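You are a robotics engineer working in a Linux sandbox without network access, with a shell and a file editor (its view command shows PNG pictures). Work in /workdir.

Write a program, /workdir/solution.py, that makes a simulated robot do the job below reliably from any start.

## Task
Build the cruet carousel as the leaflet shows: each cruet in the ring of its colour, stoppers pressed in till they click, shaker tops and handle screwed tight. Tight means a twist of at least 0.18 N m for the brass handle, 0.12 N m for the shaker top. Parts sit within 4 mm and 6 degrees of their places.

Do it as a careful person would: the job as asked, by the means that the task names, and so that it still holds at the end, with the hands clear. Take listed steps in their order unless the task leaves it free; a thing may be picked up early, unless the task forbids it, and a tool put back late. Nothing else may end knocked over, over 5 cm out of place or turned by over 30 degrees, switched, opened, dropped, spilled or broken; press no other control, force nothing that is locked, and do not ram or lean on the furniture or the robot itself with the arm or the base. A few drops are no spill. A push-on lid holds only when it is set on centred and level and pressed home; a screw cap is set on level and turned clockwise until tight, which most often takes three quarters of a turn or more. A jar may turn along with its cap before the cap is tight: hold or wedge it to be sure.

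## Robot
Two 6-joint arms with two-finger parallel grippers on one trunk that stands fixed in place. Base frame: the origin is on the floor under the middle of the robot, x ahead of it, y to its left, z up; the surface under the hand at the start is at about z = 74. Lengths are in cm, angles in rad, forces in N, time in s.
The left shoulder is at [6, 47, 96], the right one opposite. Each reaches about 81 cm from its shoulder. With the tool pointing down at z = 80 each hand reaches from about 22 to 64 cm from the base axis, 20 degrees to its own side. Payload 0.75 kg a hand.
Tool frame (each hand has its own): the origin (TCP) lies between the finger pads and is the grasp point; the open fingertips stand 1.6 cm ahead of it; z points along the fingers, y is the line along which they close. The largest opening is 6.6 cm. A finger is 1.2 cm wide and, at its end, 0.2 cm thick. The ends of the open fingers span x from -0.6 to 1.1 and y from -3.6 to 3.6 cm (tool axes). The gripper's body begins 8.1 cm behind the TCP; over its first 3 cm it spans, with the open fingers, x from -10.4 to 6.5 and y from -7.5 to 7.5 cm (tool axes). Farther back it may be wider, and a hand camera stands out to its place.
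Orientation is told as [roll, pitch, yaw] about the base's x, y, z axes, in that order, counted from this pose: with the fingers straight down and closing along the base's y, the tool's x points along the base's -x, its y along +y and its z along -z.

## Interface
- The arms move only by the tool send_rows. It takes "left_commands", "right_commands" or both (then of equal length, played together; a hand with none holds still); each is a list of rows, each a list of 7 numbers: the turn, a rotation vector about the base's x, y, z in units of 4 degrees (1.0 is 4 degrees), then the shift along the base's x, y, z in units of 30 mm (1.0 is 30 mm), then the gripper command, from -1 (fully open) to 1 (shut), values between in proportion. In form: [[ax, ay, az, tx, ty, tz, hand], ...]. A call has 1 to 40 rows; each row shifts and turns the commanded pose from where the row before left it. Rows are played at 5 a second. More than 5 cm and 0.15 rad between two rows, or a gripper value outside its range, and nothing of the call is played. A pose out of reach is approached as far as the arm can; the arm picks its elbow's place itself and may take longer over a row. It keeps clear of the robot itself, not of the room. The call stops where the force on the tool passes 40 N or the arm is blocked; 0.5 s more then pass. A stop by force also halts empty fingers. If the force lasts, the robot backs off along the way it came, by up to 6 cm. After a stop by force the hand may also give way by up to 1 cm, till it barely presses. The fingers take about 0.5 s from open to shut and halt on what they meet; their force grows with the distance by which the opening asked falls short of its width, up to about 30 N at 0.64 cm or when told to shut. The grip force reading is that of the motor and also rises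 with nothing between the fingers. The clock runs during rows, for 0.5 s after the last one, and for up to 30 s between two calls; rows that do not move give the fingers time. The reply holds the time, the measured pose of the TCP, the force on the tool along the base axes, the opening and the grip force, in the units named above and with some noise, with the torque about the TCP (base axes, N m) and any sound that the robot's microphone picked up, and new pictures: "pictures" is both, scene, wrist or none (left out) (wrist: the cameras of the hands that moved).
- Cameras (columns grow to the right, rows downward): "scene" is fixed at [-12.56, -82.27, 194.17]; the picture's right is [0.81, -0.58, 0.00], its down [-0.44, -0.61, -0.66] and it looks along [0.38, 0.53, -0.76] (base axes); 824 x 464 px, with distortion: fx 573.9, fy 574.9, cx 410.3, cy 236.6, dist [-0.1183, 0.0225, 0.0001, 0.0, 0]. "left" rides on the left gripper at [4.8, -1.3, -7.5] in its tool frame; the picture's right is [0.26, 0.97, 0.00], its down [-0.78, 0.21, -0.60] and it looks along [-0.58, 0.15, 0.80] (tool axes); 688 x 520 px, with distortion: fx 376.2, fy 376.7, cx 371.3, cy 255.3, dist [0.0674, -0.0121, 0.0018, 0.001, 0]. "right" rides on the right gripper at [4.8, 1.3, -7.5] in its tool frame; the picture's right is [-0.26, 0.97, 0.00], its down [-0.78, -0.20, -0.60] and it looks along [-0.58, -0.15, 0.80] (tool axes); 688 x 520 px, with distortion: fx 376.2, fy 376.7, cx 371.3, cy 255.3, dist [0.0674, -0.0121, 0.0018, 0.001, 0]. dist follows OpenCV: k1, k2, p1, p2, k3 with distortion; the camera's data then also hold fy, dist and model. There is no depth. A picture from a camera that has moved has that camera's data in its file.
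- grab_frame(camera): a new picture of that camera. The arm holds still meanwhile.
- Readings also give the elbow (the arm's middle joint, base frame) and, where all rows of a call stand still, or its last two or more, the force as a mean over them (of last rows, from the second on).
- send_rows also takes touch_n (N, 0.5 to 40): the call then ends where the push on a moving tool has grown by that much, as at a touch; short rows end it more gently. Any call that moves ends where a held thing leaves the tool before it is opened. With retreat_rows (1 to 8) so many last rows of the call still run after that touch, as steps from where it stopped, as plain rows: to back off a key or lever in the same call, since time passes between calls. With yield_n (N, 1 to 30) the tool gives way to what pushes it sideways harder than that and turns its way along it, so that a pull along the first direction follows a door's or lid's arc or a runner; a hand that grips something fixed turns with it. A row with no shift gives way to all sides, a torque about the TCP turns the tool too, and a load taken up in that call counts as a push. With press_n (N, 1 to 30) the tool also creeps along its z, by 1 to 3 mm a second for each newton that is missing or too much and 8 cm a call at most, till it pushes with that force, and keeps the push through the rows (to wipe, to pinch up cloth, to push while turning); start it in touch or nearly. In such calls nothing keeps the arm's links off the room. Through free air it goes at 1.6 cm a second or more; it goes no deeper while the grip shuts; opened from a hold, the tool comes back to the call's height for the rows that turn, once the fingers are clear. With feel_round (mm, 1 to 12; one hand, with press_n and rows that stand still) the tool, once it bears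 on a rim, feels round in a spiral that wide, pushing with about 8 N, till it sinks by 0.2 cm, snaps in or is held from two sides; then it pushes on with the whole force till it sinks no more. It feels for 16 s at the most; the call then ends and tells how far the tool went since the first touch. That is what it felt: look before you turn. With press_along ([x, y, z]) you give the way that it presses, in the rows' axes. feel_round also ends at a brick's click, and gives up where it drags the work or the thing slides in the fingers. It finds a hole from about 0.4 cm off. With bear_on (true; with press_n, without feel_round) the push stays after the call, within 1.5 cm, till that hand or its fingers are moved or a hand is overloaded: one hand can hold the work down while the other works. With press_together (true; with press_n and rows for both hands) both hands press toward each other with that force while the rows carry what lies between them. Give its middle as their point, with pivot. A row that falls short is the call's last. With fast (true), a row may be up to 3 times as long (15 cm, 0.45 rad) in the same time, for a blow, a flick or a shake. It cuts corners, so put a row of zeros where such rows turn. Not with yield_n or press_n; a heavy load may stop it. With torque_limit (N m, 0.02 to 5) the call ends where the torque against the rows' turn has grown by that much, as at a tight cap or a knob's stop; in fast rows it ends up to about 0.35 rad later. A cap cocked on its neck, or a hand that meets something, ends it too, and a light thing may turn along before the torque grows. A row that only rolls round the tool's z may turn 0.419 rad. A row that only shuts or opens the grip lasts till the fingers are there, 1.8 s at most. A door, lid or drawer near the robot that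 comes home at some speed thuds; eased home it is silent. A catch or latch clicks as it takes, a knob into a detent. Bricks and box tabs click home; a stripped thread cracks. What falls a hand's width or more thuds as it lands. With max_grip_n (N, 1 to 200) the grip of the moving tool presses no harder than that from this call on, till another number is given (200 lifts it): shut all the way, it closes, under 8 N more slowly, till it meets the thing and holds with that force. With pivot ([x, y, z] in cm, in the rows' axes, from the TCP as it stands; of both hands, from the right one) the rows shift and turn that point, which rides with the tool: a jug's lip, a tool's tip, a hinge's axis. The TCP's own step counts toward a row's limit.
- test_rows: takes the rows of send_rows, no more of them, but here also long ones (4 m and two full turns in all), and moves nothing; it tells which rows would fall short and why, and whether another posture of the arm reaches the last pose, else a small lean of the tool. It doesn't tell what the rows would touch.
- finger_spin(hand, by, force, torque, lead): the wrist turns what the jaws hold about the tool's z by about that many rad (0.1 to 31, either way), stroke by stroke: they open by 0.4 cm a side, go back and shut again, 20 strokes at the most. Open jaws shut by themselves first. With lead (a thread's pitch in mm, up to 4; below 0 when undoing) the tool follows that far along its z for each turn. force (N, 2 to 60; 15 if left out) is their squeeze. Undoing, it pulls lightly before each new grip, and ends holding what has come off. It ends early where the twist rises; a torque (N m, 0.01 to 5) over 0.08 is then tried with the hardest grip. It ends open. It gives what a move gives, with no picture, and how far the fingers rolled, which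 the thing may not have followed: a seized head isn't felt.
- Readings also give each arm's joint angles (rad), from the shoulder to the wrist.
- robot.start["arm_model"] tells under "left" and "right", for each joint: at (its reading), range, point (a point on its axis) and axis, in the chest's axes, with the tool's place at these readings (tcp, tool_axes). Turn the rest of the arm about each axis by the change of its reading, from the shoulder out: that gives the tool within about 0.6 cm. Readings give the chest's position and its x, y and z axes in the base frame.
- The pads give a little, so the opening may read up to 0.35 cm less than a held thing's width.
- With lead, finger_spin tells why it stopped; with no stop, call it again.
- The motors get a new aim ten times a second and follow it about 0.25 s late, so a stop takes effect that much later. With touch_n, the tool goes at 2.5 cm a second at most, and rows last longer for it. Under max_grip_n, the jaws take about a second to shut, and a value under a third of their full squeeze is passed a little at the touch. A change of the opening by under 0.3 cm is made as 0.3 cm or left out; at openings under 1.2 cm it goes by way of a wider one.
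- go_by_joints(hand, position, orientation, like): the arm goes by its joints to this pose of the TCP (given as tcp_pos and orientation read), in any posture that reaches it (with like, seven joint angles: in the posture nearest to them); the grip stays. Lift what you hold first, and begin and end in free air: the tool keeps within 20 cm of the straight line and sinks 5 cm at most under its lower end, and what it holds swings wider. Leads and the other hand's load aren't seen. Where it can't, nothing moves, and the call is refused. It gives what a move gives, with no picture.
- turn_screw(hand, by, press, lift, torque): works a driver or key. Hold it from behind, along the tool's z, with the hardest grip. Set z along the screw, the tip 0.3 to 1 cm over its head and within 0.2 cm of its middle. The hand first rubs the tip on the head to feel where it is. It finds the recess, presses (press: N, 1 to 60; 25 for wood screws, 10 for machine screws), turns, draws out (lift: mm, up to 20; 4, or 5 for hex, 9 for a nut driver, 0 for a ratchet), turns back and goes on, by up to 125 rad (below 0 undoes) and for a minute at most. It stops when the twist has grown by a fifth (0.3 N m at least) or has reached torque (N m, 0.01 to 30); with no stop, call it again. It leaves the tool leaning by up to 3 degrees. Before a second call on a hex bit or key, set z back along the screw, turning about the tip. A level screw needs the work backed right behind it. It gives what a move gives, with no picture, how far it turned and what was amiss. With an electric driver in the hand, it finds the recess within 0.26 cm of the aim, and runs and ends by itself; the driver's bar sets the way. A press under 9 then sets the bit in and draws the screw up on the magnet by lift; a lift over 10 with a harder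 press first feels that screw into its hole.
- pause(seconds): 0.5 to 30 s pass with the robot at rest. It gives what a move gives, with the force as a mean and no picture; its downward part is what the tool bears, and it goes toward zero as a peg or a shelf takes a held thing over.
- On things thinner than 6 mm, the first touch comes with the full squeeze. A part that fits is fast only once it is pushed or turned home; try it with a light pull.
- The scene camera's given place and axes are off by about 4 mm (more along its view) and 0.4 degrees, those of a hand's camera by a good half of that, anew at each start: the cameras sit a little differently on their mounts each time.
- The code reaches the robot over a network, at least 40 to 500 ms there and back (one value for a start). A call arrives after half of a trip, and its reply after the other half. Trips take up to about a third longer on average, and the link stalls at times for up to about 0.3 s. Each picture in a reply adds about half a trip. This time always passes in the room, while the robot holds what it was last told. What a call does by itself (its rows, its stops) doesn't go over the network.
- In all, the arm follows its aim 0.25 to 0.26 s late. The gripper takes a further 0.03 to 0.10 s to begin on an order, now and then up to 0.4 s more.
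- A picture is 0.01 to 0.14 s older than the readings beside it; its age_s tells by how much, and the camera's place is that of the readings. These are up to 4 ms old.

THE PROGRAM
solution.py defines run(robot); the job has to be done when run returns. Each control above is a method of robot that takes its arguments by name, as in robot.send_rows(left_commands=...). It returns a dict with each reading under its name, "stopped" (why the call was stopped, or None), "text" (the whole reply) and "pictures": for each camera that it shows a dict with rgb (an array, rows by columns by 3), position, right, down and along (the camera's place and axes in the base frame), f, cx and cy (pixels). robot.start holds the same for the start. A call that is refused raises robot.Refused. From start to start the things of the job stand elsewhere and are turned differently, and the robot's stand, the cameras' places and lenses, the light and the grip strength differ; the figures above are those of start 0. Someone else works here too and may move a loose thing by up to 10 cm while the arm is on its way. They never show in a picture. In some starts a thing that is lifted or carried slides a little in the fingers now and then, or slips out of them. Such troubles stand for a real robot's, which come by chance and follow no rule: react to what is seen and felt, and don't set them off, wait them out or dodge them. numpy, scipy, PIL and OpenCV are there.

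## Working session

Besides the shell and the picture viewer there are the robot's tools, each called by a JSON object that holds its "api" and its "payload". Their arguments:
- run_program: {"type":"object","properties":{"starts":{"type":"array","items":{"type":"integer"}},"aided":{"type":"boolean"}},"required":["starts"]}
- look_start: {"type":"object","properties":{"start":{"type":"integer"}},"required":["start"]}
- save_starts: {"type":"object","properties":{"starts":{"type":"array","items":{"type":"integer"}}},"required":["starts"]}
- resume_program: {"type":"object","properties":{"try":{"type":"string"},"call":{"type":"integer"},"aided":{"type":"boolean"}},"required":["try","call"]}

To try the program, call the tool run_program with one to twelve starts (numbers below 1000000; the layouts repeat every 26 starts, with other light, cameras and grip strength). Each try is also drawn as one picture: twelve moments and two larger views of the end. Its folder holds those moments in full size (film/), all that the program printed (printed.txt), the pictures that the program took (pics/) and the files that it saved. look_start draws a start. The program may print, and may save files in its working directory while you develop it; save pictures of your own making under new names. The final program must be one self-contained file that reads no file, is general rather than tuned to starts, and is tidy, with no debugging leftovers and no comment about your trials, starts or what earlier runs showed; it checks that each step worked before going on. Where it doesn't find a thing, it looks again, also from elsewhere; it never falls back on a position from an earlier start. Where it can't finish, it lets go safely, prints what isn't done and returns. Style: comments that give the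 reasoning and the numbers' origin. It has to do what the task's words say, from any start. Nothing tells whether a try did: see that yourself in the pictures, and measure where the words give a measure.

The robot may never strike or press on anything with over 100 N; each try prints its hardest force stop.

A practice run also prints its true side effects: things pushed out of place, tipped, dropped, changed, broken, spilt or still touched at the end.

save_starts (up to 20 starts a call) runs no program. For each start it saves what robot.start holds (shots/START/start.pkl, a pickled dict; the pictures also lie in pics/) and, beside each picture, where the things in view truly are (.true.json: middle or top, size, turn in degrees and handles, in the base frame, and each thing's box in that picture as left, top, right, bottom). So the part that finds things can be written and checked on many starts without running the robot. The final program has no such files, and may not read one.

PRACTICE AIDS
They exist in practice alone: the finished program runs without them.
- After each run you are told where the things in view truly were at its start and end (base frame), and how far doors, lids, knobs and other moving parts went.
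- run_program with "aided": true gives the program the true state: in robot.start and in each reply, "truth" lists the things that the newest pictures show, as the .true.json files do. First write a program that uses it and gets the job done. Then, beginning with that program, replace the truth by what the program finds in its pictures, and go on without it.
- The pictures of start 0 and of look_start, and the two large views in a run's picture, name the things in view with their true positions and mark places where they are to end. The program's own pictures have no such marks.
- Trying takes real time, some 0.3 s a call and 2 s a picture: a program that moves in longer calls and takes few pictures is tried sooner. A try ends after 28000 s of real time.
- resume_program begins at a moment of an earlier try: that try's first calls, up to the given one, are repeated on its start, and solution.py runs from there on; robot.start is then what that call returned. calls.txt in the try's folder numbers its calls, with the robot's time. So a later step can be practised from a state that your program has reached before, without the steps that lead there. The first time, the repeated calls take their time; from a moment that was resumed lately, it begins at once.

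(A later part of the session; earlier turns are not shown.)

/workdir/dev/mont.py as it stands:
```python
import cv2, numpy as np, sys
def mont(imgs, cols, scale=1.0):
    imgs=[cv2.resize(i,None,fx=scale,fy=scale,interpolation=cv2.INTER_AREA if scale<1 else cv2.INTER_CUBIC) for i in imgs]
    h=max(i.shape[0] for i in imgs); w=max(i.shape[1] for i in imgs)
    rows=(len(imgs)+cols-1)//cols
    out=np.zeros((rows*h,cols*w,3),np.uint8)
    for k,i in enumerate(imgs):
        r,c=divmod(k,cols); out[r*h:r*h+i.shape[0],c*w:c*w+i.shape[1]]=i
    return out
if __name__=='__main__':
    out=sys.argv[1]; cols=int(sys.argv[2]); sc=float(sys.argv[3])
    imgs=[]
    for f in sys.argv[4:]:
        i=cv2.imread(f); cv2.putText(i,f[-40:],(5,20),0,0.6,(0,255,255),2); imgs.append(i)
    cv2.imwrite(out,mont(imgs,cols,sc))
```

```bash
cd /workdir; cat src/l_hands.py src/m_turn.py
```

```text
SEEN = 0.25  # the share of its edges that a part shows at least in a single close view


def slides(tool, part, reach, swing):
    """The twists by which a part can have slid between the pads: along them, and about the line between them."""
    spins = np.outer(np.arange(-round(swing / 0.08), round(swing / 0.08) + 1) * 0.08, tool.R[:, 1])
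    shifts = shift_grid(tool.R[:, 0], tool.R[:, 2], reach, max(0.07, reach / 10))
    return np.concatenate([shifts + np.r_[np.cross(spin, part.pose.p - tool.p), spin] for spin in spins])


def swung(pose, centre, angle):
    """A pose turned about the upright line through centre."""
    R = turn(UP * angle)
    return Pose(centre - R @ centre, R) @ pose


class Hands:
    """Taking parts, and putting them down or into their seats."""

    def __init__(self, bench, scout, carousel):
        self.bench, self.scout, self.carousel = bench, scout, carousel

    def hover(self, arm, goal):
        """Takes the empty hand to well above a pose."""
        top = self.bench.clear_above(arm, goal)
        self.bench.travel(arm, arm.within_reach(top.shifted(UP * max(0.0, OVER_TRAYS - top.p[2]))))

    def sight(self, thing, views, reach=0.6):
        """Finds a loose part close to where it was. If it is not there, it counts as missing."""
        things = self.bench.things
        if thing.kind != "ball":
            scan([thing], shift_grid(X_AXIS, Y_AXIS, reach, 0.08), views, things)
        if len(thing.pieces) > 1:
            find_spin(thing, views)
        share = fit([([thing], (0.25, 0.25, 0, 0, 0, 0.08))], views, things)[thing]
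        if share < SEEN or not self.scout.looks_right(thing, views):
            self.scout.miss(thing)
            raise Trouble("the %s is not where it was" % thing.kind)

    def see_carousel(self, views):
        if self.carousel.see(views) < SEEN and self.carousel.see(views, 2.5) < SEEN:
            raise Trouble("the carousel is not where it was")

    def close_on(self, arm, kind, goal):
        """Lowers the open hand onto a part and grips it."""
        for pose in (arm.within_reach(self.bench.clear_above(arm, goal)), goal.shifted(UP * 0.3)):
            if arm.pose().p[2] > pose.p[2] and arm.push(pose, pace=1.5, touch_n=20):
                raise Trouble("the hand met something on its way down to the %s" % kind)
        arm.push(goal, pace=0.3)
        arm.shut(20 if kind == "ball" else 30)  # a harder grip can squirt a ball out
        if abs(arm.opening - GRIPS[kind][0] + 0.15) > 0.4:
            raise Trouble("the fingers missed the %s" % kind)

    def pick(self, thing, plan):
        arm, bench = plan.arm, self.bench
        bench.make_way(arm, thing.middle())
        arm.ask_opening(open_for(thing.kind))
        self.hover(arm, plan.take @ plan.grip)
        self.sight(thing, [arm.look()])
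        frame = min(frames_of(thing), key=lambda f: np.linalg.norm(f.R - plan.take.R))
        self.close_on(arm, thing.kind, frame @ plan.grip)
        arm.held, arm.hold, arm.width = thing, arm.pose().inverse() @ thing.pose, arm.opening
        arm.hold.p[1] -= arm.hold.apply(UP * GRIPS[thing.kind][2])[1]  # the fingers have centred it
        bench.rise(arm)

    def let_go(self, arm):
        arm.relax()
        if arm.held:
            arm.held.pose, arm.held = arm.held_pose(), None
        arm.set_opening(arm.opening + RELEASE)
        self.bench.rise(arm)

    def look(self, arm, host=None):
        """Measures how the part lies in the hand and, in the same pictures, where its host is."""
        views, things, part = self.bench.views(arm), self.bench.things, arm.held
        loose = [([part], (0.1, 0.1, 0.1, 0.03, 0.03, 0.03))]
        if host:
            self.see_carousel(views)
            loose.append((self.carousel.parts(), (0.05, 0.05, 0.03, 0.003, 0.003, 0.01)))
            if host.kind in CRUETS:  # it has 1.3 mm of play in its ring
                scan([host], shift_grid(X_AXIS, Y_AXIS, 0.22, 0.05), views, things)
                loose.append(([host], (0.08, 0.08, 0.03, 0.005, 0.005, 0)))
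        tool = views[0].tool
        for reach, swing in ((0.4, 0.0), (1.2, 0.5)):
            part.pose = tool @ arm.hold
            if part.kind != "ball":
                scan([part], slides(tool, part, reach, swing), views, things)
            if fit(loose, views, things, (4, 3, 2, 2), views[0])[part] > SEEN:
                arm.hold = tool.inverse() @ part.pose
                return
        raise Trouble("the %s does not lie in the hand as it should" % part.kind)

    def passes(self, arm, seat, R, catch, aside):
        """Pushes the part 5 mm past a height at which it could catch; tells whether it went."""
        arm.push(arm.holding_at(seat.place(catch - 0.5) + aside, R), pace=0.5)
        x, y, z = arm.held_pose().p - seat.place()
        return z < catch - 0.17 and math.hypot(x, y) < 0.5

    def insert(self, arm, seat, R):
        """Brings the held part into its seat, with the hand's axes near R."""
        bench, entry = self.bench, seat.catches[0]
        near = arm.holding_at(seat.place(entry + 2.5), R)
        bench.watch(arm, seat.place(entry), [near.shifted(-UP * 2.0), near.shifted(UP * 4.0)])
        top = arm.within_reach(bench.clear_above(arm, near))
        bench.travel(arm, top)
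        if top.p[2] > near.p[2] + 0.6:  # the way down passes close by other parts
            self.look(arm, seat.host)
        for attempt in range(7):
            arm.approach(arm.holding_at(seat.place(entry + 1.0), R), pace=1.5)
            self.look(arm, seat.host)
            # After two failures the pictures may be off by a millimetre: try all round.
            aside = heading(2.4 * attempt) * (0.12 if attempt > 1 else 0.0)
            arm.line_up(arm.holding_at(seat.place(entry + 0.35) + aside, R), seat.tolerance)
            if all(self.passes(arm, seat, R, catch, aside) for catch in seat.catches):
                arm.push(arm.holding_at(seat.place(seat.lowest) + aside, R), pace=0.6)
                return
        raise Trouble("the %s does not go in" % arm.held.kind)

    def measure(self, views, thing, seat):
        """Finds a part that should be at its seat, by itself; tells whether it shows there."""
        things = self.bench.things
        thing.pose = Pose(seat.place(seat.proud), turn(UP * math.atan2(thing.pose.R[1, 0], thing.pose.R[0, 0])))
        if len(thing.pieces) > 1:
            find_spin(thing, views)
        if thing.kind != "ball":
            scan([thing], np.outer(np.arange(-0.1, seat.catches[-1] + 0.3, 0.04) - seat.proud, [0, 0, 1, 0, 0, 0]), views, things)
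        spread = (0.1, 0.1, 0, 0, 0, 0) if thing.kind == "ball" else (0.15, 0.15, 0.15, 0.03, 0.03, 0.03)
        return fit([([thing], spread)], views, things, (5, 3, 2, 2), views[0])[thing] > SEEN

    def mount(self, thing, seat, plan):
        """Takes a part to its seat, and makes sure that it stays there."""
        arm = plan.arm
        self.pick(thing, plan)
        try:
            self.insert(arm, seat, (plan.put @ plan.grip).R)
        except Slipped:  # right over its seat, it may have fallen in
            if np.linalg.norm((arm.held_pose().p - seat.place())[:2]) > 1.0:
                raise
        self.let_go(arm)
        views = self.bench.views(arm)
        self.carousel.see(views)
        if not self.measure(views, thing, seat):
            self.scout.miss(thing)
        elif seat.holds(thing):
            return self.carousel.add(thing, seat)
        raise Trouble("the %s is not in its seat" % thing.kind)

    def free_spots(self, thing):
        """The roomiest places on the trays for a part, preferring those near it and near a shoulder."""
        bench = self.bench
        grid = np.array([(x, y, 0.0) for x in np.arange(-14, 15.0) for y in np.arange(-13, 14.0)])
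        spots = np.concatenate([tray.pose.apply(grid) for tray in bench.trays])
        spots[:, 2] = TRAY
        posts = bench.posts(thing)
        posts = posts[posts[:, 3] > TRAY + 0.2]
        room = (np.linalg.norm(spots[:, None, :2] - posts[:, :2], axis=2) - posts[:, 2]).min(axis=1) - thing.radius
        far = np.min([arm.distance(spots) for arm in bench.arms], axis=0)
        merit = np.minimum(room, 4.0) - 0.04 * thing.away(spots) - 0.1 * np.abs(far - 46.0) - 100.0 * (room < 0.3)
        return spots[np.argsort(-merit)[[0, 4, 12]]]

    def put_down(self, arm, frame, R):
        """Sets the held part down in a frame, with the hand's axes near R, and looks where it has come to rest."""
        bench, thing, axis = self.bench, arm.held, frame.R[:, 2]
        bench.make_way(arm, frame.p)
        bench.observer = None
        bench.travel(arm, arm.within_reach(bench.clear_above(arm, arm.holding_at(frame.p, R, axis), 2.0)))
        self.look(arm)
        arm.approach(arm.holding_at(frame.p + UP * 0.6, R, axis), pace=1.2)
        arm.push(arm.holding_at(frame.p - UP * 0.2, R, axis), pace=0.3)
        self.let_go(arm)
        thing.pose = Pose([*thing.pose.p[:2], frame.p[2]], frame.R)
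        self.sight(thing, [arm.look()])

    def put_back(self, arm):
        """Returns the held part to a tray, the way up that it is."""
        thing, pose = arm.held, arm.pose()
        self.bench.rise(arm)
        thing.pose = pose @ arm.hold
        rest = min(rests(thing.kind), key=lambda r: abs(r.tilt() - thing.pose.tilt()))
        frames = [Pose(spot, turn(UP * yaw)) @ rest for spot in self.free_spots(thing) for yaw in np.arange(24) * math.pi / 12]
        # In the frame of its rest the hand stays as level as it is now.
        x, y, _ = thing.pose.R[:, 0 if thing.upright() else 2]
        grip = (Pose(thing.pose.p, turn(UP * math.atan2(y, x)) @ rest.R)).inverse() @ pose
        _, frame = best_stance(arm, frames, grip, arm.opening + RELEASE, self.bench.posts(), None, 3.0)
        if frame is None:
            raise Trouble("there is no place for the %s" % thing.kind)
        self.put_down(arm, frame, (frame @ grip).R)

    def stand_up(self, thing):
        """Sets a lying part upright. Where the hand has no room for that, it first lays it down elsewhere."""
        spots = self.free_spots(thing)
        plan = self.bench.plan(thing, [frame for spot in spots for frame in upright_frames(spot)], 3.0)
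        if not plan.sound():
            rest = min(rests(thing.kind), key=lambda r: abs(r.tilt() - thing.pose.tilt()))
            axes = [turn(UP * yaw) @ rest.R[:, 2] for yaw in np.arange(12) * math.pi / 6]
            plan = self.bench.plan(thing, [f for axis in axes for f in lying_frames(spots[0] + rest.p, axis)], 3.0)
        if not plan.sound():
            raise Trouble("the lying %s can't be gripped" % thing.kind)
        self.pick(thing, plan)
        self.put_down(plan.arm, plan.put, (plan.put @ plan.grip).R)


# For the two threads: the pitch (cm), how hard the part is pressed while it turns (N; the push wedges a
# shaker in its ring, which else would spin along), and the twist that the task asks for (N m).
THREADS = {"handle": (0.14, 2.0, 0.18), "top": (0.35, 10.0, 0.12)}
STEP = 0.1  # rad between the poses of a turning hand


class Stroke:
    """One grip's worth of turning: the hand's pose at its start, and the angle about centre that it can go."""

    def __init__(self, merit=-math.inf, arm=None, thing=None, start=None, centre=None, angle=0.0):
        self.merit, self.arm, self.thing, self.start, self.centre, self.angle = merit, arm, thing, start, centre, angle

    def poses(self):
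        return [swung(self.start, self.centre, a) for a in np.linspace(0, self.angle, round(abs(self.angle) / STEP) + 1)]


class Turner(Hands):
    """Work on parts that are mounted: dragging, turning, screwing and pressing."""

    def take_hold(self, arm, thing, poses, opening):
        """Grips a mounted part with the hand at the first of the poses, as far as a new look does not shift it."""
        before = thing.pose.p
        self.bench.watch(arm, thing.middle(), poses[::6] + poses[-1:])
        arm.ask_opening(opening)
        self.hover(arm, poses[0])
        self.see_carousel(self.bench.views(arm))
        shift = (thing.pose.p - before) * [1, 1, 0]
        self.close_on(arm, thing.kind, poses[0].shifted(shift))
        return shift

    def drag(self, place):
        """Slides the bare foot over the table by its spindle."""
        foot = self.carousel.foot
        plan = self.bench.plan(foot, upright_frames(place), 6.0)
        if not plan.sound():
            raise Trouble("the foot is out of reach")
        arm, start, end = plan.arm, plan.take @ plan.grip, plan.put @ plan.grip
        start = start.shifted(self.take_hold(arm, foot, [start, end], open_for("foot")))
        hold, twist = arm.pose().inverse() @ foot.pose, start.twist_to(end)
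        shares = np.linspace(0, 1, int(np.linalg.norm(twist[:3]) / 0.7) + 2)
        # It slides at about 17 N, of which the joints' friction gives 7.
        arm.bear([start.moved(twist * share) for share in shares], 10.0 * unit(twist[:3]))
        arm.relax()
        foot.pose.p = (arm.pose() @ hold).p
        self.carousel.arrange()
        self.let_go(arm)
        self.see_carousel(self.bench.views(arm))

    def spin_stroke(self, angle):
        """The best grip, on the rotor's hub or on a cruet, for spinning the rotor by as much of angle as can be."""
        bench, centre, best = self.bench, self.carousel.foot.pose.p, Stroke()
        angles = np.linspace(0, angle, round(abs(angle) / STEP) + 1)
        for thing in [part for part in self.carousel.seats if part is self.carousel.rotor or part.kind in CRUETS]:
            posts, own = bench.posts(thing), thing.posts()
            for lean, arm in itertools.product((0.0, 0.15, 0.3, 0.45, 0.6), bench.arms):
                grip = grip_pose(thing.kind, lean)
                for start in [frame @ grip for frame in upright_frames(thing.pose.p)]:
                    reached = [*itertools.takewhile(lambda a: arm.reach_left(swung(start, centre, a).shifted(UP * 4.0)) > 0.3, angles)]
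                    merit = abs(reached[-1]) - 1.5 * lean if reached else -math.inf
                    if merit > best.merit + 0.01 and arm.turns_through([swung(start, centre, a) for a in reached]):
                        clear = hand_gap(start, open_for(thing.kind), posts, own)
                        merit += min(0.0, 3.0 * (clear - 0.7))
                        if merit > best.merit and clear > 0.4:
                            best = Stroke(merit, arm, thing, start, centre, reached[-1])
        return best

    def bring_round(self, seat, arm):
        """Spins the rotor till a seat faces an arm."""
        for _ in range(5):
            angle = self.carousel.spin_to_face(seat.place(), arm)
            stroke = self.spin_stroke(angle) if abs(angle) > 0.35 else Stroke()
            if abs(stroke.angle) < 0.25:
                return
            poses = stroke.poses()
            stroke.start = stroke.start.shifted(self.take_hold(stroke.arm, stroke.thing, poses, open_for(stroke.thing.kind)))
            stroke.centre = self.carousel.foot.pose.p
            stroke.arm.follow(stroke.poses())
            self.carousel.arrange(stroke.angle)
            self.let_go(stroke.arm)
            self.see_carousel(self.bench.views(stroke.arm))

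    def screw_stroke(self, thing):
        """The longest clockwise stroke with the least lean."""
        bench, best = self.bench, Stroke()
        posts, own, opening = bench.posts(thing), thing.posts(), GRIPS[thing.kind][0] + RELEASE
        for lean, arm in itertools.product((0.0, 0.1, 0.2, 0.3, 0.45, 0.6), bench.arms):
            grip = grip_pose(thing.kind, lean, 0.05)  # on the wrist's own axis, which then does nearly all the turning
            poses = [Pose(thing.pose.p, turn(UP * (arm.bearing(thing.pose.p) - STEP * k))) @ grip for k in range(-28, 29)]
            free = [arm.reach_left(pose.shifted(UP * 2.0)) > 0.3 and arm.joints_for(pose) is not None
                    and hand_gap(pose, opening, posts, own) > 0.4 for pose in poses]
            for ok, run in itertools.groupby(zip(free, poses), lambda pair: pair[0]):
                run = [pose for _, pose in run]
                merit = min(STEP * len(run), 3.0) + 0.002 * len(run) - 3.0 * lean + 0.02 * min(arm.reach_left(run[0]), 5.0)
                if ok and len(run) > 5 and merit > best.merit:
                    best = Stroke(merit, arm, thing, run[0], thing.pose.p, -STEP * (len(run) - 1))
        return best

    def screw(self, thing):
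        """Turns a part down its thread, stroke by stroke, till it is tight."""
        seat, stroke = self.carousel.seats[thing], self.screw_stroke(thing)
        arm, opening = stroke.arm, GRIPS[thing.kind][0] + RELEASE
        if arm is None:
            raise Trouble("there is no room to turn the %s" % thing.kind)
        wrench, origin = Wrench(arm, *THREADS[thing.kind]), stroke.centre
        self.bench.watch(arm, thing.middle(), stroke.poses()[::6])
        arm.ask_opening(opening)
        self.hover(arm, stroke.start)
        # Twice the turns that the thread has are ample.
        for count in range(int(4 * math.pi * FITS[thing.kind][2] / wrench.pitch / -stroke.angle) + 5):
            views = self.bench.views(arm)
            self.see_carousel(views)
            if not (self.measure(views, thing, seat) and seat.holds(thing)):
                raise Trouble("the %s has come off its thread" % thing.kind)
            seat.proud = max(0.0, thing.pose.p[2] - seat.place()[2])
            if wrench.tight:
                break
            poses = [pose.shifted(thing.pose.p - origin) for pose in stroke.poses()]
            if count:
                arm.follow(poses[::-1])
            self.close_on(arm, thing.kind, poses[0])
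            wrench.turn(poses)
            arm.relax()
            arm.set_opening(opening)
        self.bench.rise(arm)
        if not wrench.tight or seat.proud > 0.2:
            raise Trouble("the %s does not screw down" % thing.kind)
        seat.proud = 0.0

    def press(self, thing):
        """Presses a stopper in with the tips of the shut fingers, harder and harder till it clicks."""
        bench, best = self.bench, (-math.inf, None, None)
        for lean, arm in itertools.product((0.0, 0.15, 0.3, 0.45, 0.6), bench.arms):
            R = attitude(0.0, lean)
            grip = Pose(UP * thing.height - R @ [PAD_X + min(3.0 * lean, 0.6), 0.0, TIP_Z], R)  # a leaning tip bears on its corner
            merit, frame = best_stance(arm, upright_frames(thing.pose.p), grip, 0.0, bench.posts(thing), None, 3.0)
            if merit - lean > best[0]:
                best = (merit - lean, arm, Pose(np.zeros(3), frame.R) @ grip)
        _, arm, tips = best
        if arm is None:
            raise Trouble("the stopper is out of reach")
        bench.watch(arm, thing.middle(), [tips.shifted(thing.pose.p)])
        self.hover(arm, tips.shifted(thing.pose.p))
        views, seat = bench.views(arm), self.carousel.seats[thing]
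        self.see_carousel(views)
        if not (self.measure(views, thing, seat) and seat.holds(thing)):
            raise Trouble("the stopper is not in its bottle")
        arm.shut(30)
        goal = tips.shifted(thing.pose.p)
        arm.line_up(goal.shifted(UP * 0.4), 0.15)
        for force in (10.0, 15.0, 20.0, 25.0):
            if bench.link.snaps > self.snaps or arm.bear([goal], -UP * force):
                break
        arm.relax()
        bench.rise(arm)
        if bench.link.snaps == self.snaps:
            raise Trouble("the stopper does not click")
        seat.proud = 0.0


class Wrench:
    """Turns a gripped part clockwise and feels when it is tight.

    A thread runs free, is stiff for its last 30 degrees or so, and then stops dead.
    """

    def __init__(self, arm, pitch, push, twist):
        self.arm, self.pitch, self.push, self.twist = arm, pitch, push, twist
        self.friction = [0.06]  # what the wrist reads while the thread runs free
        self.stiff = 0.0  # the angle turned at the full twist
        self.tight = False

    def felt(self):
        """The twist about the upright, from the last joint alone: the others' friction is far larger."""
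        axis = self.arm.read_pose().R[:, 2]
        return float(np.dot(self.arm.reading("ft_torque"), axis) / axis[2])

    def turn(self, poses):
        arm, done, careful = self.arm, 0, 0
        top = arm.pose().p[2]
        poses = [Pose([*pose.p[:2], top - self.pitch * STEP * k / (2 * math.pi)], pose.R) for k, pose in enumerate(poses)]
        while done < len(poses) - 1 and not self.tight:
            if careful or self.stiff:
                done, careful = done + 1, max(careful - 1, 0)
                arm.bear([poses[done]], -UP * self.push)
                twist = self.felt() - np.median(self.friction)
                self.stiff += STEP * (twist > self.twist + 0.02)
                self.tight = self.stiff > 0.8 or (self.stiff > 0.15 and twist > self.twist + 0.14)
            elif arm.bear(poses[done:], -UP * self.push, torque_limit=0.13):
                R = arm.pose().R
                done, careful = int(np.argmin([np.linalg.norm(pose.R - R) for pose in poses])), 5
            else:
                done = len(poses)
                self.friction.append(self.felt())
```

```bash
cd /workdir; cat src/z_run.py; cat dev/u1.py; cat dev/tools.py; ls dev
```

```text
class Job(Turner):
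    """The leaflet's steps, each checked, and tried again after putting right what went wrong."""

    def __init__(self, robot):
        bench = Bench(Link(robot))
        super().__init__(bench, Scout(bench), None)
        self.snaps = 0

    def loose(self, kind):
        return [thing for thing in self.bench.things if thing.kind == kind and thing not in self.carousel.seats]

    def place_foot(self):
        """Draws the foot to where both arms can work on it, clear of the trays and of what lies about."""
        bench = self.bench
        foot, = [thing for thing in bench.things if thing.kind == "foot"]
        self.carousel = Carousel(bench, foot)
        # The table ends 3.6 cm before the trays, and the arms' plate needs some distance.
        front = max(32.0, min(tray.border(1.0)[0][:, 0].min() for tray in bench.trays) + 5.5)
        places = np.array([(x, y, TABLE) for x in np.arange(front, 64.0, 0.5) for y in np.arange(-20.0, 20.0, 0.5)])
        ways = foot.pose.p + np.linspace(0.3, 1.0, 4)[:, None, None] * (places - foot.pose.p)
        room = np.min([tray.outside(ways).min(axis=0) - foot.radius - 0.3 for tray in bench.trays]
                      + [thing.away(ways).min(axis=0) - thing.radius - foot.radius - 1.0 for thing in bench.things if thing is not foot], axis=0)

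        def cost(points):
            left, right = (arm.distance(points) for arm in bench.arms)
            # The right arm has most to do; and whichever is nearer should reach the handle without a lean.
            return np.maximum(left, right + 1.0) + 0.3 * np.maximum(np.minimum(left, right), 54.0)

        costs = cost(places) + 0.1 * foot.away(places) + 5.0 * np.maximum(1.5 - room, 0.0)
        if costs.min() < cost(foot.pose.p) - 2.0:
            self.drag(places[costs.argmin()])

    def best_plan(self, thing, seat):
        return self.bench.plan(thing, upright_frames(seat.place(max(seat.lowest, 0.0))), seat.catches[0] + 2.5)

    def fit_one(self, *kinds):
        """Mounts whichever part of these kinds is easiest just now."""
        carousel, options = self.carousel, []
        for kind in kinds:
            for thing, seat in itertools.product(self.loose(kind), carousel.open_seats(kind)):
                if seat.holds(thing):  # it has fallen into place
                    return carousel.add(thing, seat)
            for thing in sorted(self.loose(kind), key=lambda t: (not t.upright(), t.away(carousel.foot.pose.p)))[:1]:
                for _ in range(2):
                    if not thing.upright():
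                        self.stand_up(thing)
                options += [(self.best_plan(thing, seat), thing, seat) for seat in carousel.open_seats(kind)]
        plan, thing, seat = max(options, key=lambda option: option[0].merit)
        if carousel.foot.away(seat.place()) > 1.0:
            # Spin the rotor first where that makes the work a good deal easier.
            arm = plan.arm or min(self.bench.arms, key=lambda a: a.distance(thing.middle()))
            angle = carousel.spin_to_face(seat.place(), arm)
            carousel.arrange(angle)
            gain = self.best_plan(thing, seat).merit - max(plan.merit, -10.0)
            carousel.arrange(-angle)
            if gain > 0.35:
                self.bring_round(seat, arm)
                plan = self.best_plan(thing, seat)
        if not plan.sound():
            raise Trouble("there is no clear grip for the %s" % thing.kind)
        self.mount(thing, seat, plan)

    def fasten(self):
        """Screws down or presses in the part that was mounted last."""
        thing, seat = list(self.carousel.seats.items())[-1]
        if thing.kind == "stopper":
            self.press(thing)
            self.snaps = self.bench.link.snaps
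            return
        if thing.kind == "top" and self.screw_stroke(thing).merit < 2.0:
            self.bring_round(seat, min(self.bench.arms, key=lambda a: a.distance(self.carousel.foot.pose.p)))
        self.screw(thing)

    def read_rings(self):
        views = self.scout.views_around(self.carousel.foot.pose.p, [(0, 0), (0, 0)], 26.0)
        self.see_carousel(views)
        self.carousel.read_rings(views)

    def inspect(self):
        """A last look at each part, from two sides."""
        views = self.scout.views_around(self.carousel.foot.pose.p, [(0, 0), (0, 0), (0, 0)], 30.0)
        self.see_carousel(views)
        astray = [thing.kind for thing, seat in self.carousel.seats.items()
                  if not (self.measure(views, thing, seat) and seat.holds(thing))]
        if astray:
            raise Trouble("not seen in place: " + ", ".join(astray))

    def steps(self):
        fit_one, fasten = self.fit_one, self.fasten
        return ([("find the parts", self.scout.take_stock), ("place the foot", self.place_foot), ("cage", fit_one, "cage")]
                + [("ball", fit_one, "ball")] * 6
                + [(kind, fit_one, kind) for kind in ("platter", "collar", "handle")]
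                + [("screw the handle tight", fasten), ("read the rings' colours", self.read_rings)]
                + [("cruet", fit_one, *CRUETS)] * 5 + [("chilli lid", fit_one, "lid")]
                + [("stopper", fit_one, "stopper"), ("press the stopper in", fasten)] * 2
                + [("shaker top", fit_one, "top"), ("screw the top tight", fasten)] * 2
                + [("final check", self.inspect)])

    def free_hands(self):
        """After trouble: sets down what a hand holds, or notes what it has lost, and lifts both clear."""
        for arm in self.bench.arms:
            if arm.held and arm.has_lost():
                arm.held.pose = arm.held_pose()
                self.scout.miss(arm.held)
                arm.held = None
            if arm.held:
                self.put_back(arm)
            else:
                self.let_go(arm)

    def attempt(self, action, *arguments):
        """Does one step, with up to four more tries after trouble."""
        for tries_left in range(4, -1, -1):
            try:
                if tries_left < 4:
                    self.free_hands()
                self.scout.find_missing()
                return action(*arguments)
            except Trouble as trouble:
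                if not tries_left:
                    raise
                print("Trying again, since %s." % trouble)

    def clear_hands(self):
        for action in (self.free_hands, *[lambda arm=arm: self.bench.park(arm) for arm in self.bench.arms]):
            try:
                action()
            except Trouble as trouble:
                print("While clearing the hands: %s." % trouble)


def run(robot):
    job = Job(robot)
    steps = job.steps()
    try:
        while steps:
            job.attempt(*steps[0][1:])
            del steps[0]
        print("The carousel is built.")
    except Trouble as trouble:
        print("Stopped, since %s. Not done: %s." % (trouble, "; ".join(step[0] for step in steps)))
    finally:
        job.clear_hands()
from tools import *
import lib
class Fake:
    class Refused(Exception): pass
    def __init__(self,s): self.start=start_of(s%26)
def bench_of(s):
    B=Bench(Link(Fake(s))); return B
def stock(s):
    B=bench_of(s); C={a.side:a.chain for a in B.arms}; V=kept_views(f'009_start{s}',s,C)[1]
    f=f'/workdir/runs/009_start{s}/tracks.pkl'; lib.feature_tracks=lambda v: pickle.load(open(f,'rb'))
    S=Scout(B); S.survey=lambda:V; S.views_around=lambda *a:[]; S.take_stock(); return B,S,V
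def save(B,s):
    pickle.dump(dict(arms={a.side:(a.chain.errors,a.chain.white) for a in B.arms},things=[(t.kind,t.pose.p,t.pose.R) for t in B.things],fix=B.fixtures,
      trays=[(t.pose.p,t.pose.R) for t in B.trays]),open(f'/workdir/runs/009_start{s}/stock.pkl','wb'))
def load(s):
    B=bench_of(s); D=pickle.load(open(f'/workdir/runs/009_start{s}/stock.pkl','rb'))
    for a in B.arms: a.chain.errors,a.chain.white=D['arms'][a.side]
    B.things=[Thing(k,Pose(p,R)) for k,p,R in D['things']]; B.fixtures=D['fix']; B.trays=[Plate(Pose(*t),(16.7,15.5),1.5) for t in D['trays']]
    return B
if __name__=='__main__':
  for s in map(int,sys.argv[1:]):
    t0=time.process_time(); B,S,V=stock(s); T=truth_of(s); dt=time.process_time()-t0; save(B,s)
    out=[]
    for t in B.things:
        sh=fit([([t],(1e-3,)*6)],V,B.things,(2,))[t]; g=colour_gap(t.colours(V,B.things),t.kind) if t.kind in COLOURS else 0
        e=min(np.hypot(*(np.array(q)-t.middle()[:2])) for q in T[t.kind]) if t.kind in T else 0
        out.append('%s%s %.0f/%.0f%s'%(t.kind[:3],'' if t.upright() else '(L)',100*sh,100*g,' e%.1f'%e if e>1.1 else ''))
    print(s,'%.0fs'%dt,len(B.things),len(B.fixtures),' '.join(out),flush=True)
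import sys,pickle,time; sys.path.insert(0,'/workdir/dev')
from lib import *
from mont import mont
np.set_printoptions(precision=2,suppress=True,linewidth=200)
def rd_pose(r,h): return Pose(r[h+'_tcp_pos'],Rotation.from_euler('xyz',r[h+'_orientation']).as_matrix()@TOOL_DOWN)
def start_of(s): return pickle.load(open(f'/workdir/shots/{s}/start.pkl','rb'))
def old_views(run,chains,tags=None):
    V=[]
    for tag,r in pickle.load(open(f'/workdir/runs/{run}/log.pkl','rb')):
        if tags and tag not in tags: continue
        for h,p in r['pictures'].items():
            v=View(p,chains[h],np.array(r[h+'_joint angles'])[Chain.JOINTS],rd_pose(r,h),r[h+'_grip_width']); v.h=h; v.tag=tag; v.truth=r.get('truth'); V.append(v)
    return V
def bright(rgb,g=0.7): return np.ascontiguousarray((255*(rgb[:,:,::-1]/255.)**g).astype(np.uint8))
def kept_views(run,s,chains=None):
    st=start_of(s); C=chains or {h:Chain(st,h) for h in('left','right')}; V=[]
    for d in pickle.load(open(f'/workdir/runs/{run}/views.pkl','rb')):
        if chains is None: C[d['side']].errors=np.r_[d['errors'],np.zeros(5)][:17]
        R=d['read'][1]
        pic=dict(rgb=d['rgb'],position=d['read'][0],right=R[:,0],down=R[:,1],along=R[:,2],f=d['focal'][0],fy=d['focal'][1],cx=d['centre'][0],cy=d['centre'][1],dist=d['dist'])
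        v=View(pic,C[d['side']],d['q'],Pose(*d['tool']),d['opening']); v.h=d['side']; v.tag=d['tag']; V.append(v)
    return C,V
def upright(im): return np.ascontiguousarray(im[::-1,::-1])
import json,glob,os
NAMES={'carousel foot':'foot','ball cage':'cage','steel ball':'ball','bamboo platter':'platter','brass collar':'collar','soy bottle':'soy','vinegar bottle':'vinegar','chilli pot':'chilli','chilli pot lid':'lid','salt shaker':'salt','pepper shaker':'pepper','brass handle':'handle'}
def truth_of(s):
    T={}
    for f in glob.glob(f'/workdir/shots/{s%26}/pics/*.true.json'):
        for t in json.load(open(f))['things']: T.setdefault(NAMES.get(t['name'],t['name']),set()).add(tuple(t['centre'][:2]))
    return T
def survey(s,run='009'):
    C,V=kept_views(f'{run}_start{s}',s); f=f'/workdir/runs/{run}_start{s}/tracks.pkl'
    for c in C.values(): c.errors[:]=0
    for v in V: v.update()
    if not os.path.exists(f): pickle.dump(feature_tracks(V),open(f,'wb'))
    tr=pickle.load(open(f,'rb')); sh=calibrate(V,list(C.values()),tr)
    return C,V,tr,sh
SS=[0,1,3,4,9,10,18,19,20,24]
def stage3(s,run='009'):
    st=start_of(s%26); C={h:Chain(st,h) for h in('left','right')}
    E,KK=pickle.load(open(f'/workdir/runs/{run}_start{s}/stage3.pkl','rb'))
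    for h in C: C[h].errors,C[h].white=E[h]
    return C,kept_views(f'{run}_start{s}',s%26,C)[1],[Thing(k,Pose(p,R)) for k,p,R in KK]
def overlay(v,things,g=.7):
    im=bright(v.rgb,g)
    for t in things:
        for q in v.project(t.outline(v,things,4.)[0]): cv2.circle(im,(int(round(q[0])),int(round(q[1]))),0,(255,0,255),-1)
    return upright(im)
def mosaic(V,low,high,z,cell=.1):
    ch=Chart(V,low,high,cell); tot=np.zeros((len(ch.xs),len(ch.ys),3),np.float32); cnt=np.zeros(tot.shape[:2],np.float32); cov=cnt.copy()
    for v in V:
        d=ch.from_above(v,z)
        if d:
            p,c,w=d; P=ch.points(z)[p]; r=v.pose.p-P; cov[p]+=w; w=w*(r[...,2]/np.linalg.norm(r,axis=-1))**30
            tot[p]+=c/v.chain.white*220*w[...,None]; cnt[p]+=w
    im=np.clip(tot/np.maximum(cnt,1e-20)[...,None],0,255).astype(np.uint8)
    return upright(bright(im,.8)),cov[::-1,::-1]
def zoom(v,c,half,out=300,things=(),g=.7):
    uv=v.project(np.array(c)[None])[0]; s=half*v.focal[0]/v.pose.local(c)[2]
    k=out/(2*s); M=np.array([[-k,0,out/2+k*uv[0]],[0,-k,out/2+k*uv[1]]])
    im=cv2.warpAffine(bright(v.rgb,g),M,(out,out),flags=cv2.INTER_CUBIC)
    for t in things:
        for q in v.project(t.outline(v,things,3.0)[0])@M[:,:2].T+M[:,2]: cv2.circle(im,(int(round(q[0])),int(round(q[1]))),1,(255,0,255),-1)
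    return im
ba0.py
build.sh
cache1.pkl
cache24.pkl
cal0.pkl
cal0b.pkl
cal3.pkl
cal9.pkl
cam0.py
devrun.py
err0.py
err1.py
ex1.py
ex10.py
ex11.py
ex12.py
ex13.py
ex14.py
ex15.py
ex16.py
ex17.py
ex2.py
ex3.py
ex4.py
ex5.py
ex6.py
ex7.py
ex8.py
ex9.py
ex_lib.py
exlib.py
go.sh
heat.py
kin0.py
lib.py
mkcache.py
mont.py
prof.py
sf.py
src_old1
stiff.py
t1.py
t10.py
t11.py
t12.py
t13.py
t14.py
t15.py
t16.py
t17.py
t18.py
t19.py
t2.py
t20.py
t21.py
t22.py
t23.py
t24.py
t25.py
t26.py
t27.py
t28.py
t29.py
t3.py
t30.py
t31.py
t32.py
t33.py
t34.py
t4.py
t5.py
t6.py
t7.py
t8.py
t9.py
tools.py
tr0b.pkl
u1.py
u2.py
u3.py
u4.py
zz.py
```

```bash
cd /workdir; df -h /workdir | tail -1; du -sh runs; ls runs/024_start1 | head -30; ls runs/024_start1/pics | head; head -5 runs/024_start1/calls.txt; tail -3 runs/024_start1/calls.txt; cat dev/mont.py; cat dev/exlib.py | head -60
```

```text
/dev/vda        252G  2.9G   79G   4% /
1.4G	runs
calls.txt
film
film.png
fits.pkl
log.pkl
pics
printed.txt
solution.py
state.pkl
views.pkl
626_left.json
626_left.png
628_left.json
628_left.png
634_left.json
634_left.png
636_left.json
636_left.png
638_left.json
638_left.png
1 2.9 s send_rows
2 3.2 s grab_frame
3 5.2 s send_rows
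4 7.5 s send_rows
5 8.9 s send_rows
636 945.2 s grab_frame
637 946.5 s send_rows
638 948.7 s send_rows
import cv2, numpy as np, sys
def mont(imgs, cols, scale=1.0):
    imgs=[cv2.resize(i,None,fx=scale,fy=scale,interpolation=cv2.INTER_AREA if scale<1 else cv2.INTER_CUBIC) for i in imgs]
    h=max(i.shape[0] for i in imgs); w=max(i.shape[1] for i in imgs)
    rows=(len(imgs)+cols-1)//cols
    out=np.zeros((rows*h,cols*w,3),np.uint8)
    for k,i in enumerate(imgs):
        r,c=divmod(k,cols); out[r*h:r*h+i.shape[0],c*w:c*w+i.shape[1]]=i
    return out
if __name__=='__main__':
    out=sys.argv[1]; cols=int(sys.argv[2]); sc=float(sys.argv[3])
    imgs=[]
    for f in sys.argv[4:]:
        i=cv2.imread(f); cv2.putText(i,f[-40:],(5,20),0,0.6,(0,255,255),2); imgs.append(i)
    cv2.imwrite(out,mont(imgs,cols,sc))

def cached(link,s):
    B=Bench(link)
    E,K=pickle.load(open(f'/workdir/dev/cache{s}.pkl','rb'))
    for a in(B.left,B.right): a.chain.errors,a.chain.white=E[a.side]
    B.things={n:Thing(k,Pose(p,R)) for n,k,p,R in K}
    return B
_look=Arm.look
def look(self):
    v=_look(self); keep(v,TAG[0],self.side); return v
TAG=['']; Arm.look=look
_fit=fit; FITS=[]; LOG=[]
def fit(loose,views,others=(),*a,**k):
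    r=_fit(loose,views,others,*a,**k); FITS.append((len(VIEWS),len(views),[(t.kind,t.pose.p,t.pose.R,t in r) for t in dict.fromkeys([*r,*others])])); return r
def sh(r): return ' '.join('%s %.2f'%(t.kind,x) for t,x in r.items())
_call=Link.call
def call(self,name,**k):
    r=_call(self,name,**k); LOG.append((name,k,{a:b for a,b in r.items() if a!='pictures'})); return r
Link.call=call
def dump(): pickle.dump(LOG,open('log.pkl','wb')); pickle.dump(VIEWS,open('views.pkl','wb')); pickle.dump(FITS,open('fits.pkl','wb'))
def mm(e): return np.r_[10*e[:3],np.degrees(e[3:])].round(1)
def plan(B,arm,t,seat,rise,leans=(0,.15,.3,.45,.6),skip=()):
    w=GRIPS[t.kind][0]; best=(-1e9,)
    for lean in leans:
        g=grip_pose(t.kind,lean)
        m1,f1=best_stance(arm,upright_frames(t.pose.p,arm.bearing(t.pose.p)),g,min(w+1.6,6.6),B.posts(t),t.posts(),3)
        m2,f2=best_stance(arm,upright_frames(seat,arm.bearing(seat)),g,w+.8,B.posts(t,*skip),None,rise)
        if f1 and f2 and m1+m2-lean>best[0]: best=(m1+m2-lean,lean,f1,f2,m1,m2)
    print('plan',t.kind,'lean',best[1],'merits %.2f %.2f'%best[4:]); return best[1:4]
def pick(B,arm,t,lean,frame,force=200,lift=True,loose=None):
    w=GRIPS[t.kind][0]; g=grip_pose(t.kind,lean); arm.grip=1-2*min(w+1.6,6.6)/6.6
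    hover=B.clear_above(arm,frame@g); B.travel(arm,hover)
    p0=t.pose.p; r=B.look(arm,loose or [([t],(.5,.5,0,0,0,.05))])
    goal=Pose(t.pose.p,frame.R)@g; hover=goal.shifted(UP*(hover.p[2]-goal.p[2]))
    e=arm.approach(hover); arm.move(goal.shifted(UP*.3),pace=1.5); e2=arm.pose().twist_to(goal); arm.move(goal,pace=.3); e3=arm.pose().twist_to(goal)
    arm.set_opening(0,max_grip_n=force)
    print('pick',t.kind,'moved',10*(t.pose.p-p0),'%.2f'%r[t],'appr',mm(e)[:3],'desc',mm(e2)[:3],'fin',mm(e3)[:3],'w',arm.opening)
    arm.held=t; arm.hold=arm.pose().inverse()@t.pose
    if lift:
        arm.move(B.clear_above(arm,arm.pose()),pace=1.5); h0=arm.hold
        r=B.look(arm,[([t],(.2,.2,.2,.05,.05,.03))]); print('  held',sh(r),mm(h0.twist_to(arm.hold)),'w',arm.opening)
def tool_for(arm,seat,R):
    axis=R@arm.hold.R[:,2]; v=np.cross(axis,UP); R=turn(unit(v)*math.atan2(np.linalg.norm(v),axis[2]))@R
    return Pose(seat-R@arm.hold.p,R)
def held_pose(arm): return arm.pose()@arm.hold
def miss(arm,seat): h=held_pose(arm); return np.r_[10*(h.p-seat),np.degrees(h.R[:2,2])].round(1)
def align(B,arm,loose,seat,R,entry,tol=.08,look=True):
    t=arm.held
    if look:
        goal=tool_for(arm,seat()+UP*(entry+1.),R); arm.approach(goal,via=B.route(arm,goal.shifted(UP*1.5))); s0=seat(); h0=arm.hold
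        r=B.look(arm,[([t],(.1,.1,.1,.03,.03,.03))]+loose)
        print('  look',sh(r),'target',10*(seat()-s0),'hold',mm(h0.twist_to(arm.hold)),'miss',miss(arm,seat()))
    for k in range(5):
        arm.approach(tool_for(arm,seat()+UP*(entry+.35),R)); m=miss(arm,seat()); print('  appr',m,end='')
        if np.hypot(*m[:2])<tol*10: break
        arm.strain=(1-1/(k+2))*(arm.aim-arm.joints())
    print()
def dip(arm,seat,z):
    arm.push(arm.pose().shifted(UP*(seat[2]+z-held_pose(arm).p[2])),pace=.3); print('  dip',z,miss(arm,seat),'F',arm.reading('wrist_force'),extra(arm))
def lower(arm,seat,R,z,pace=.6,**o):
```

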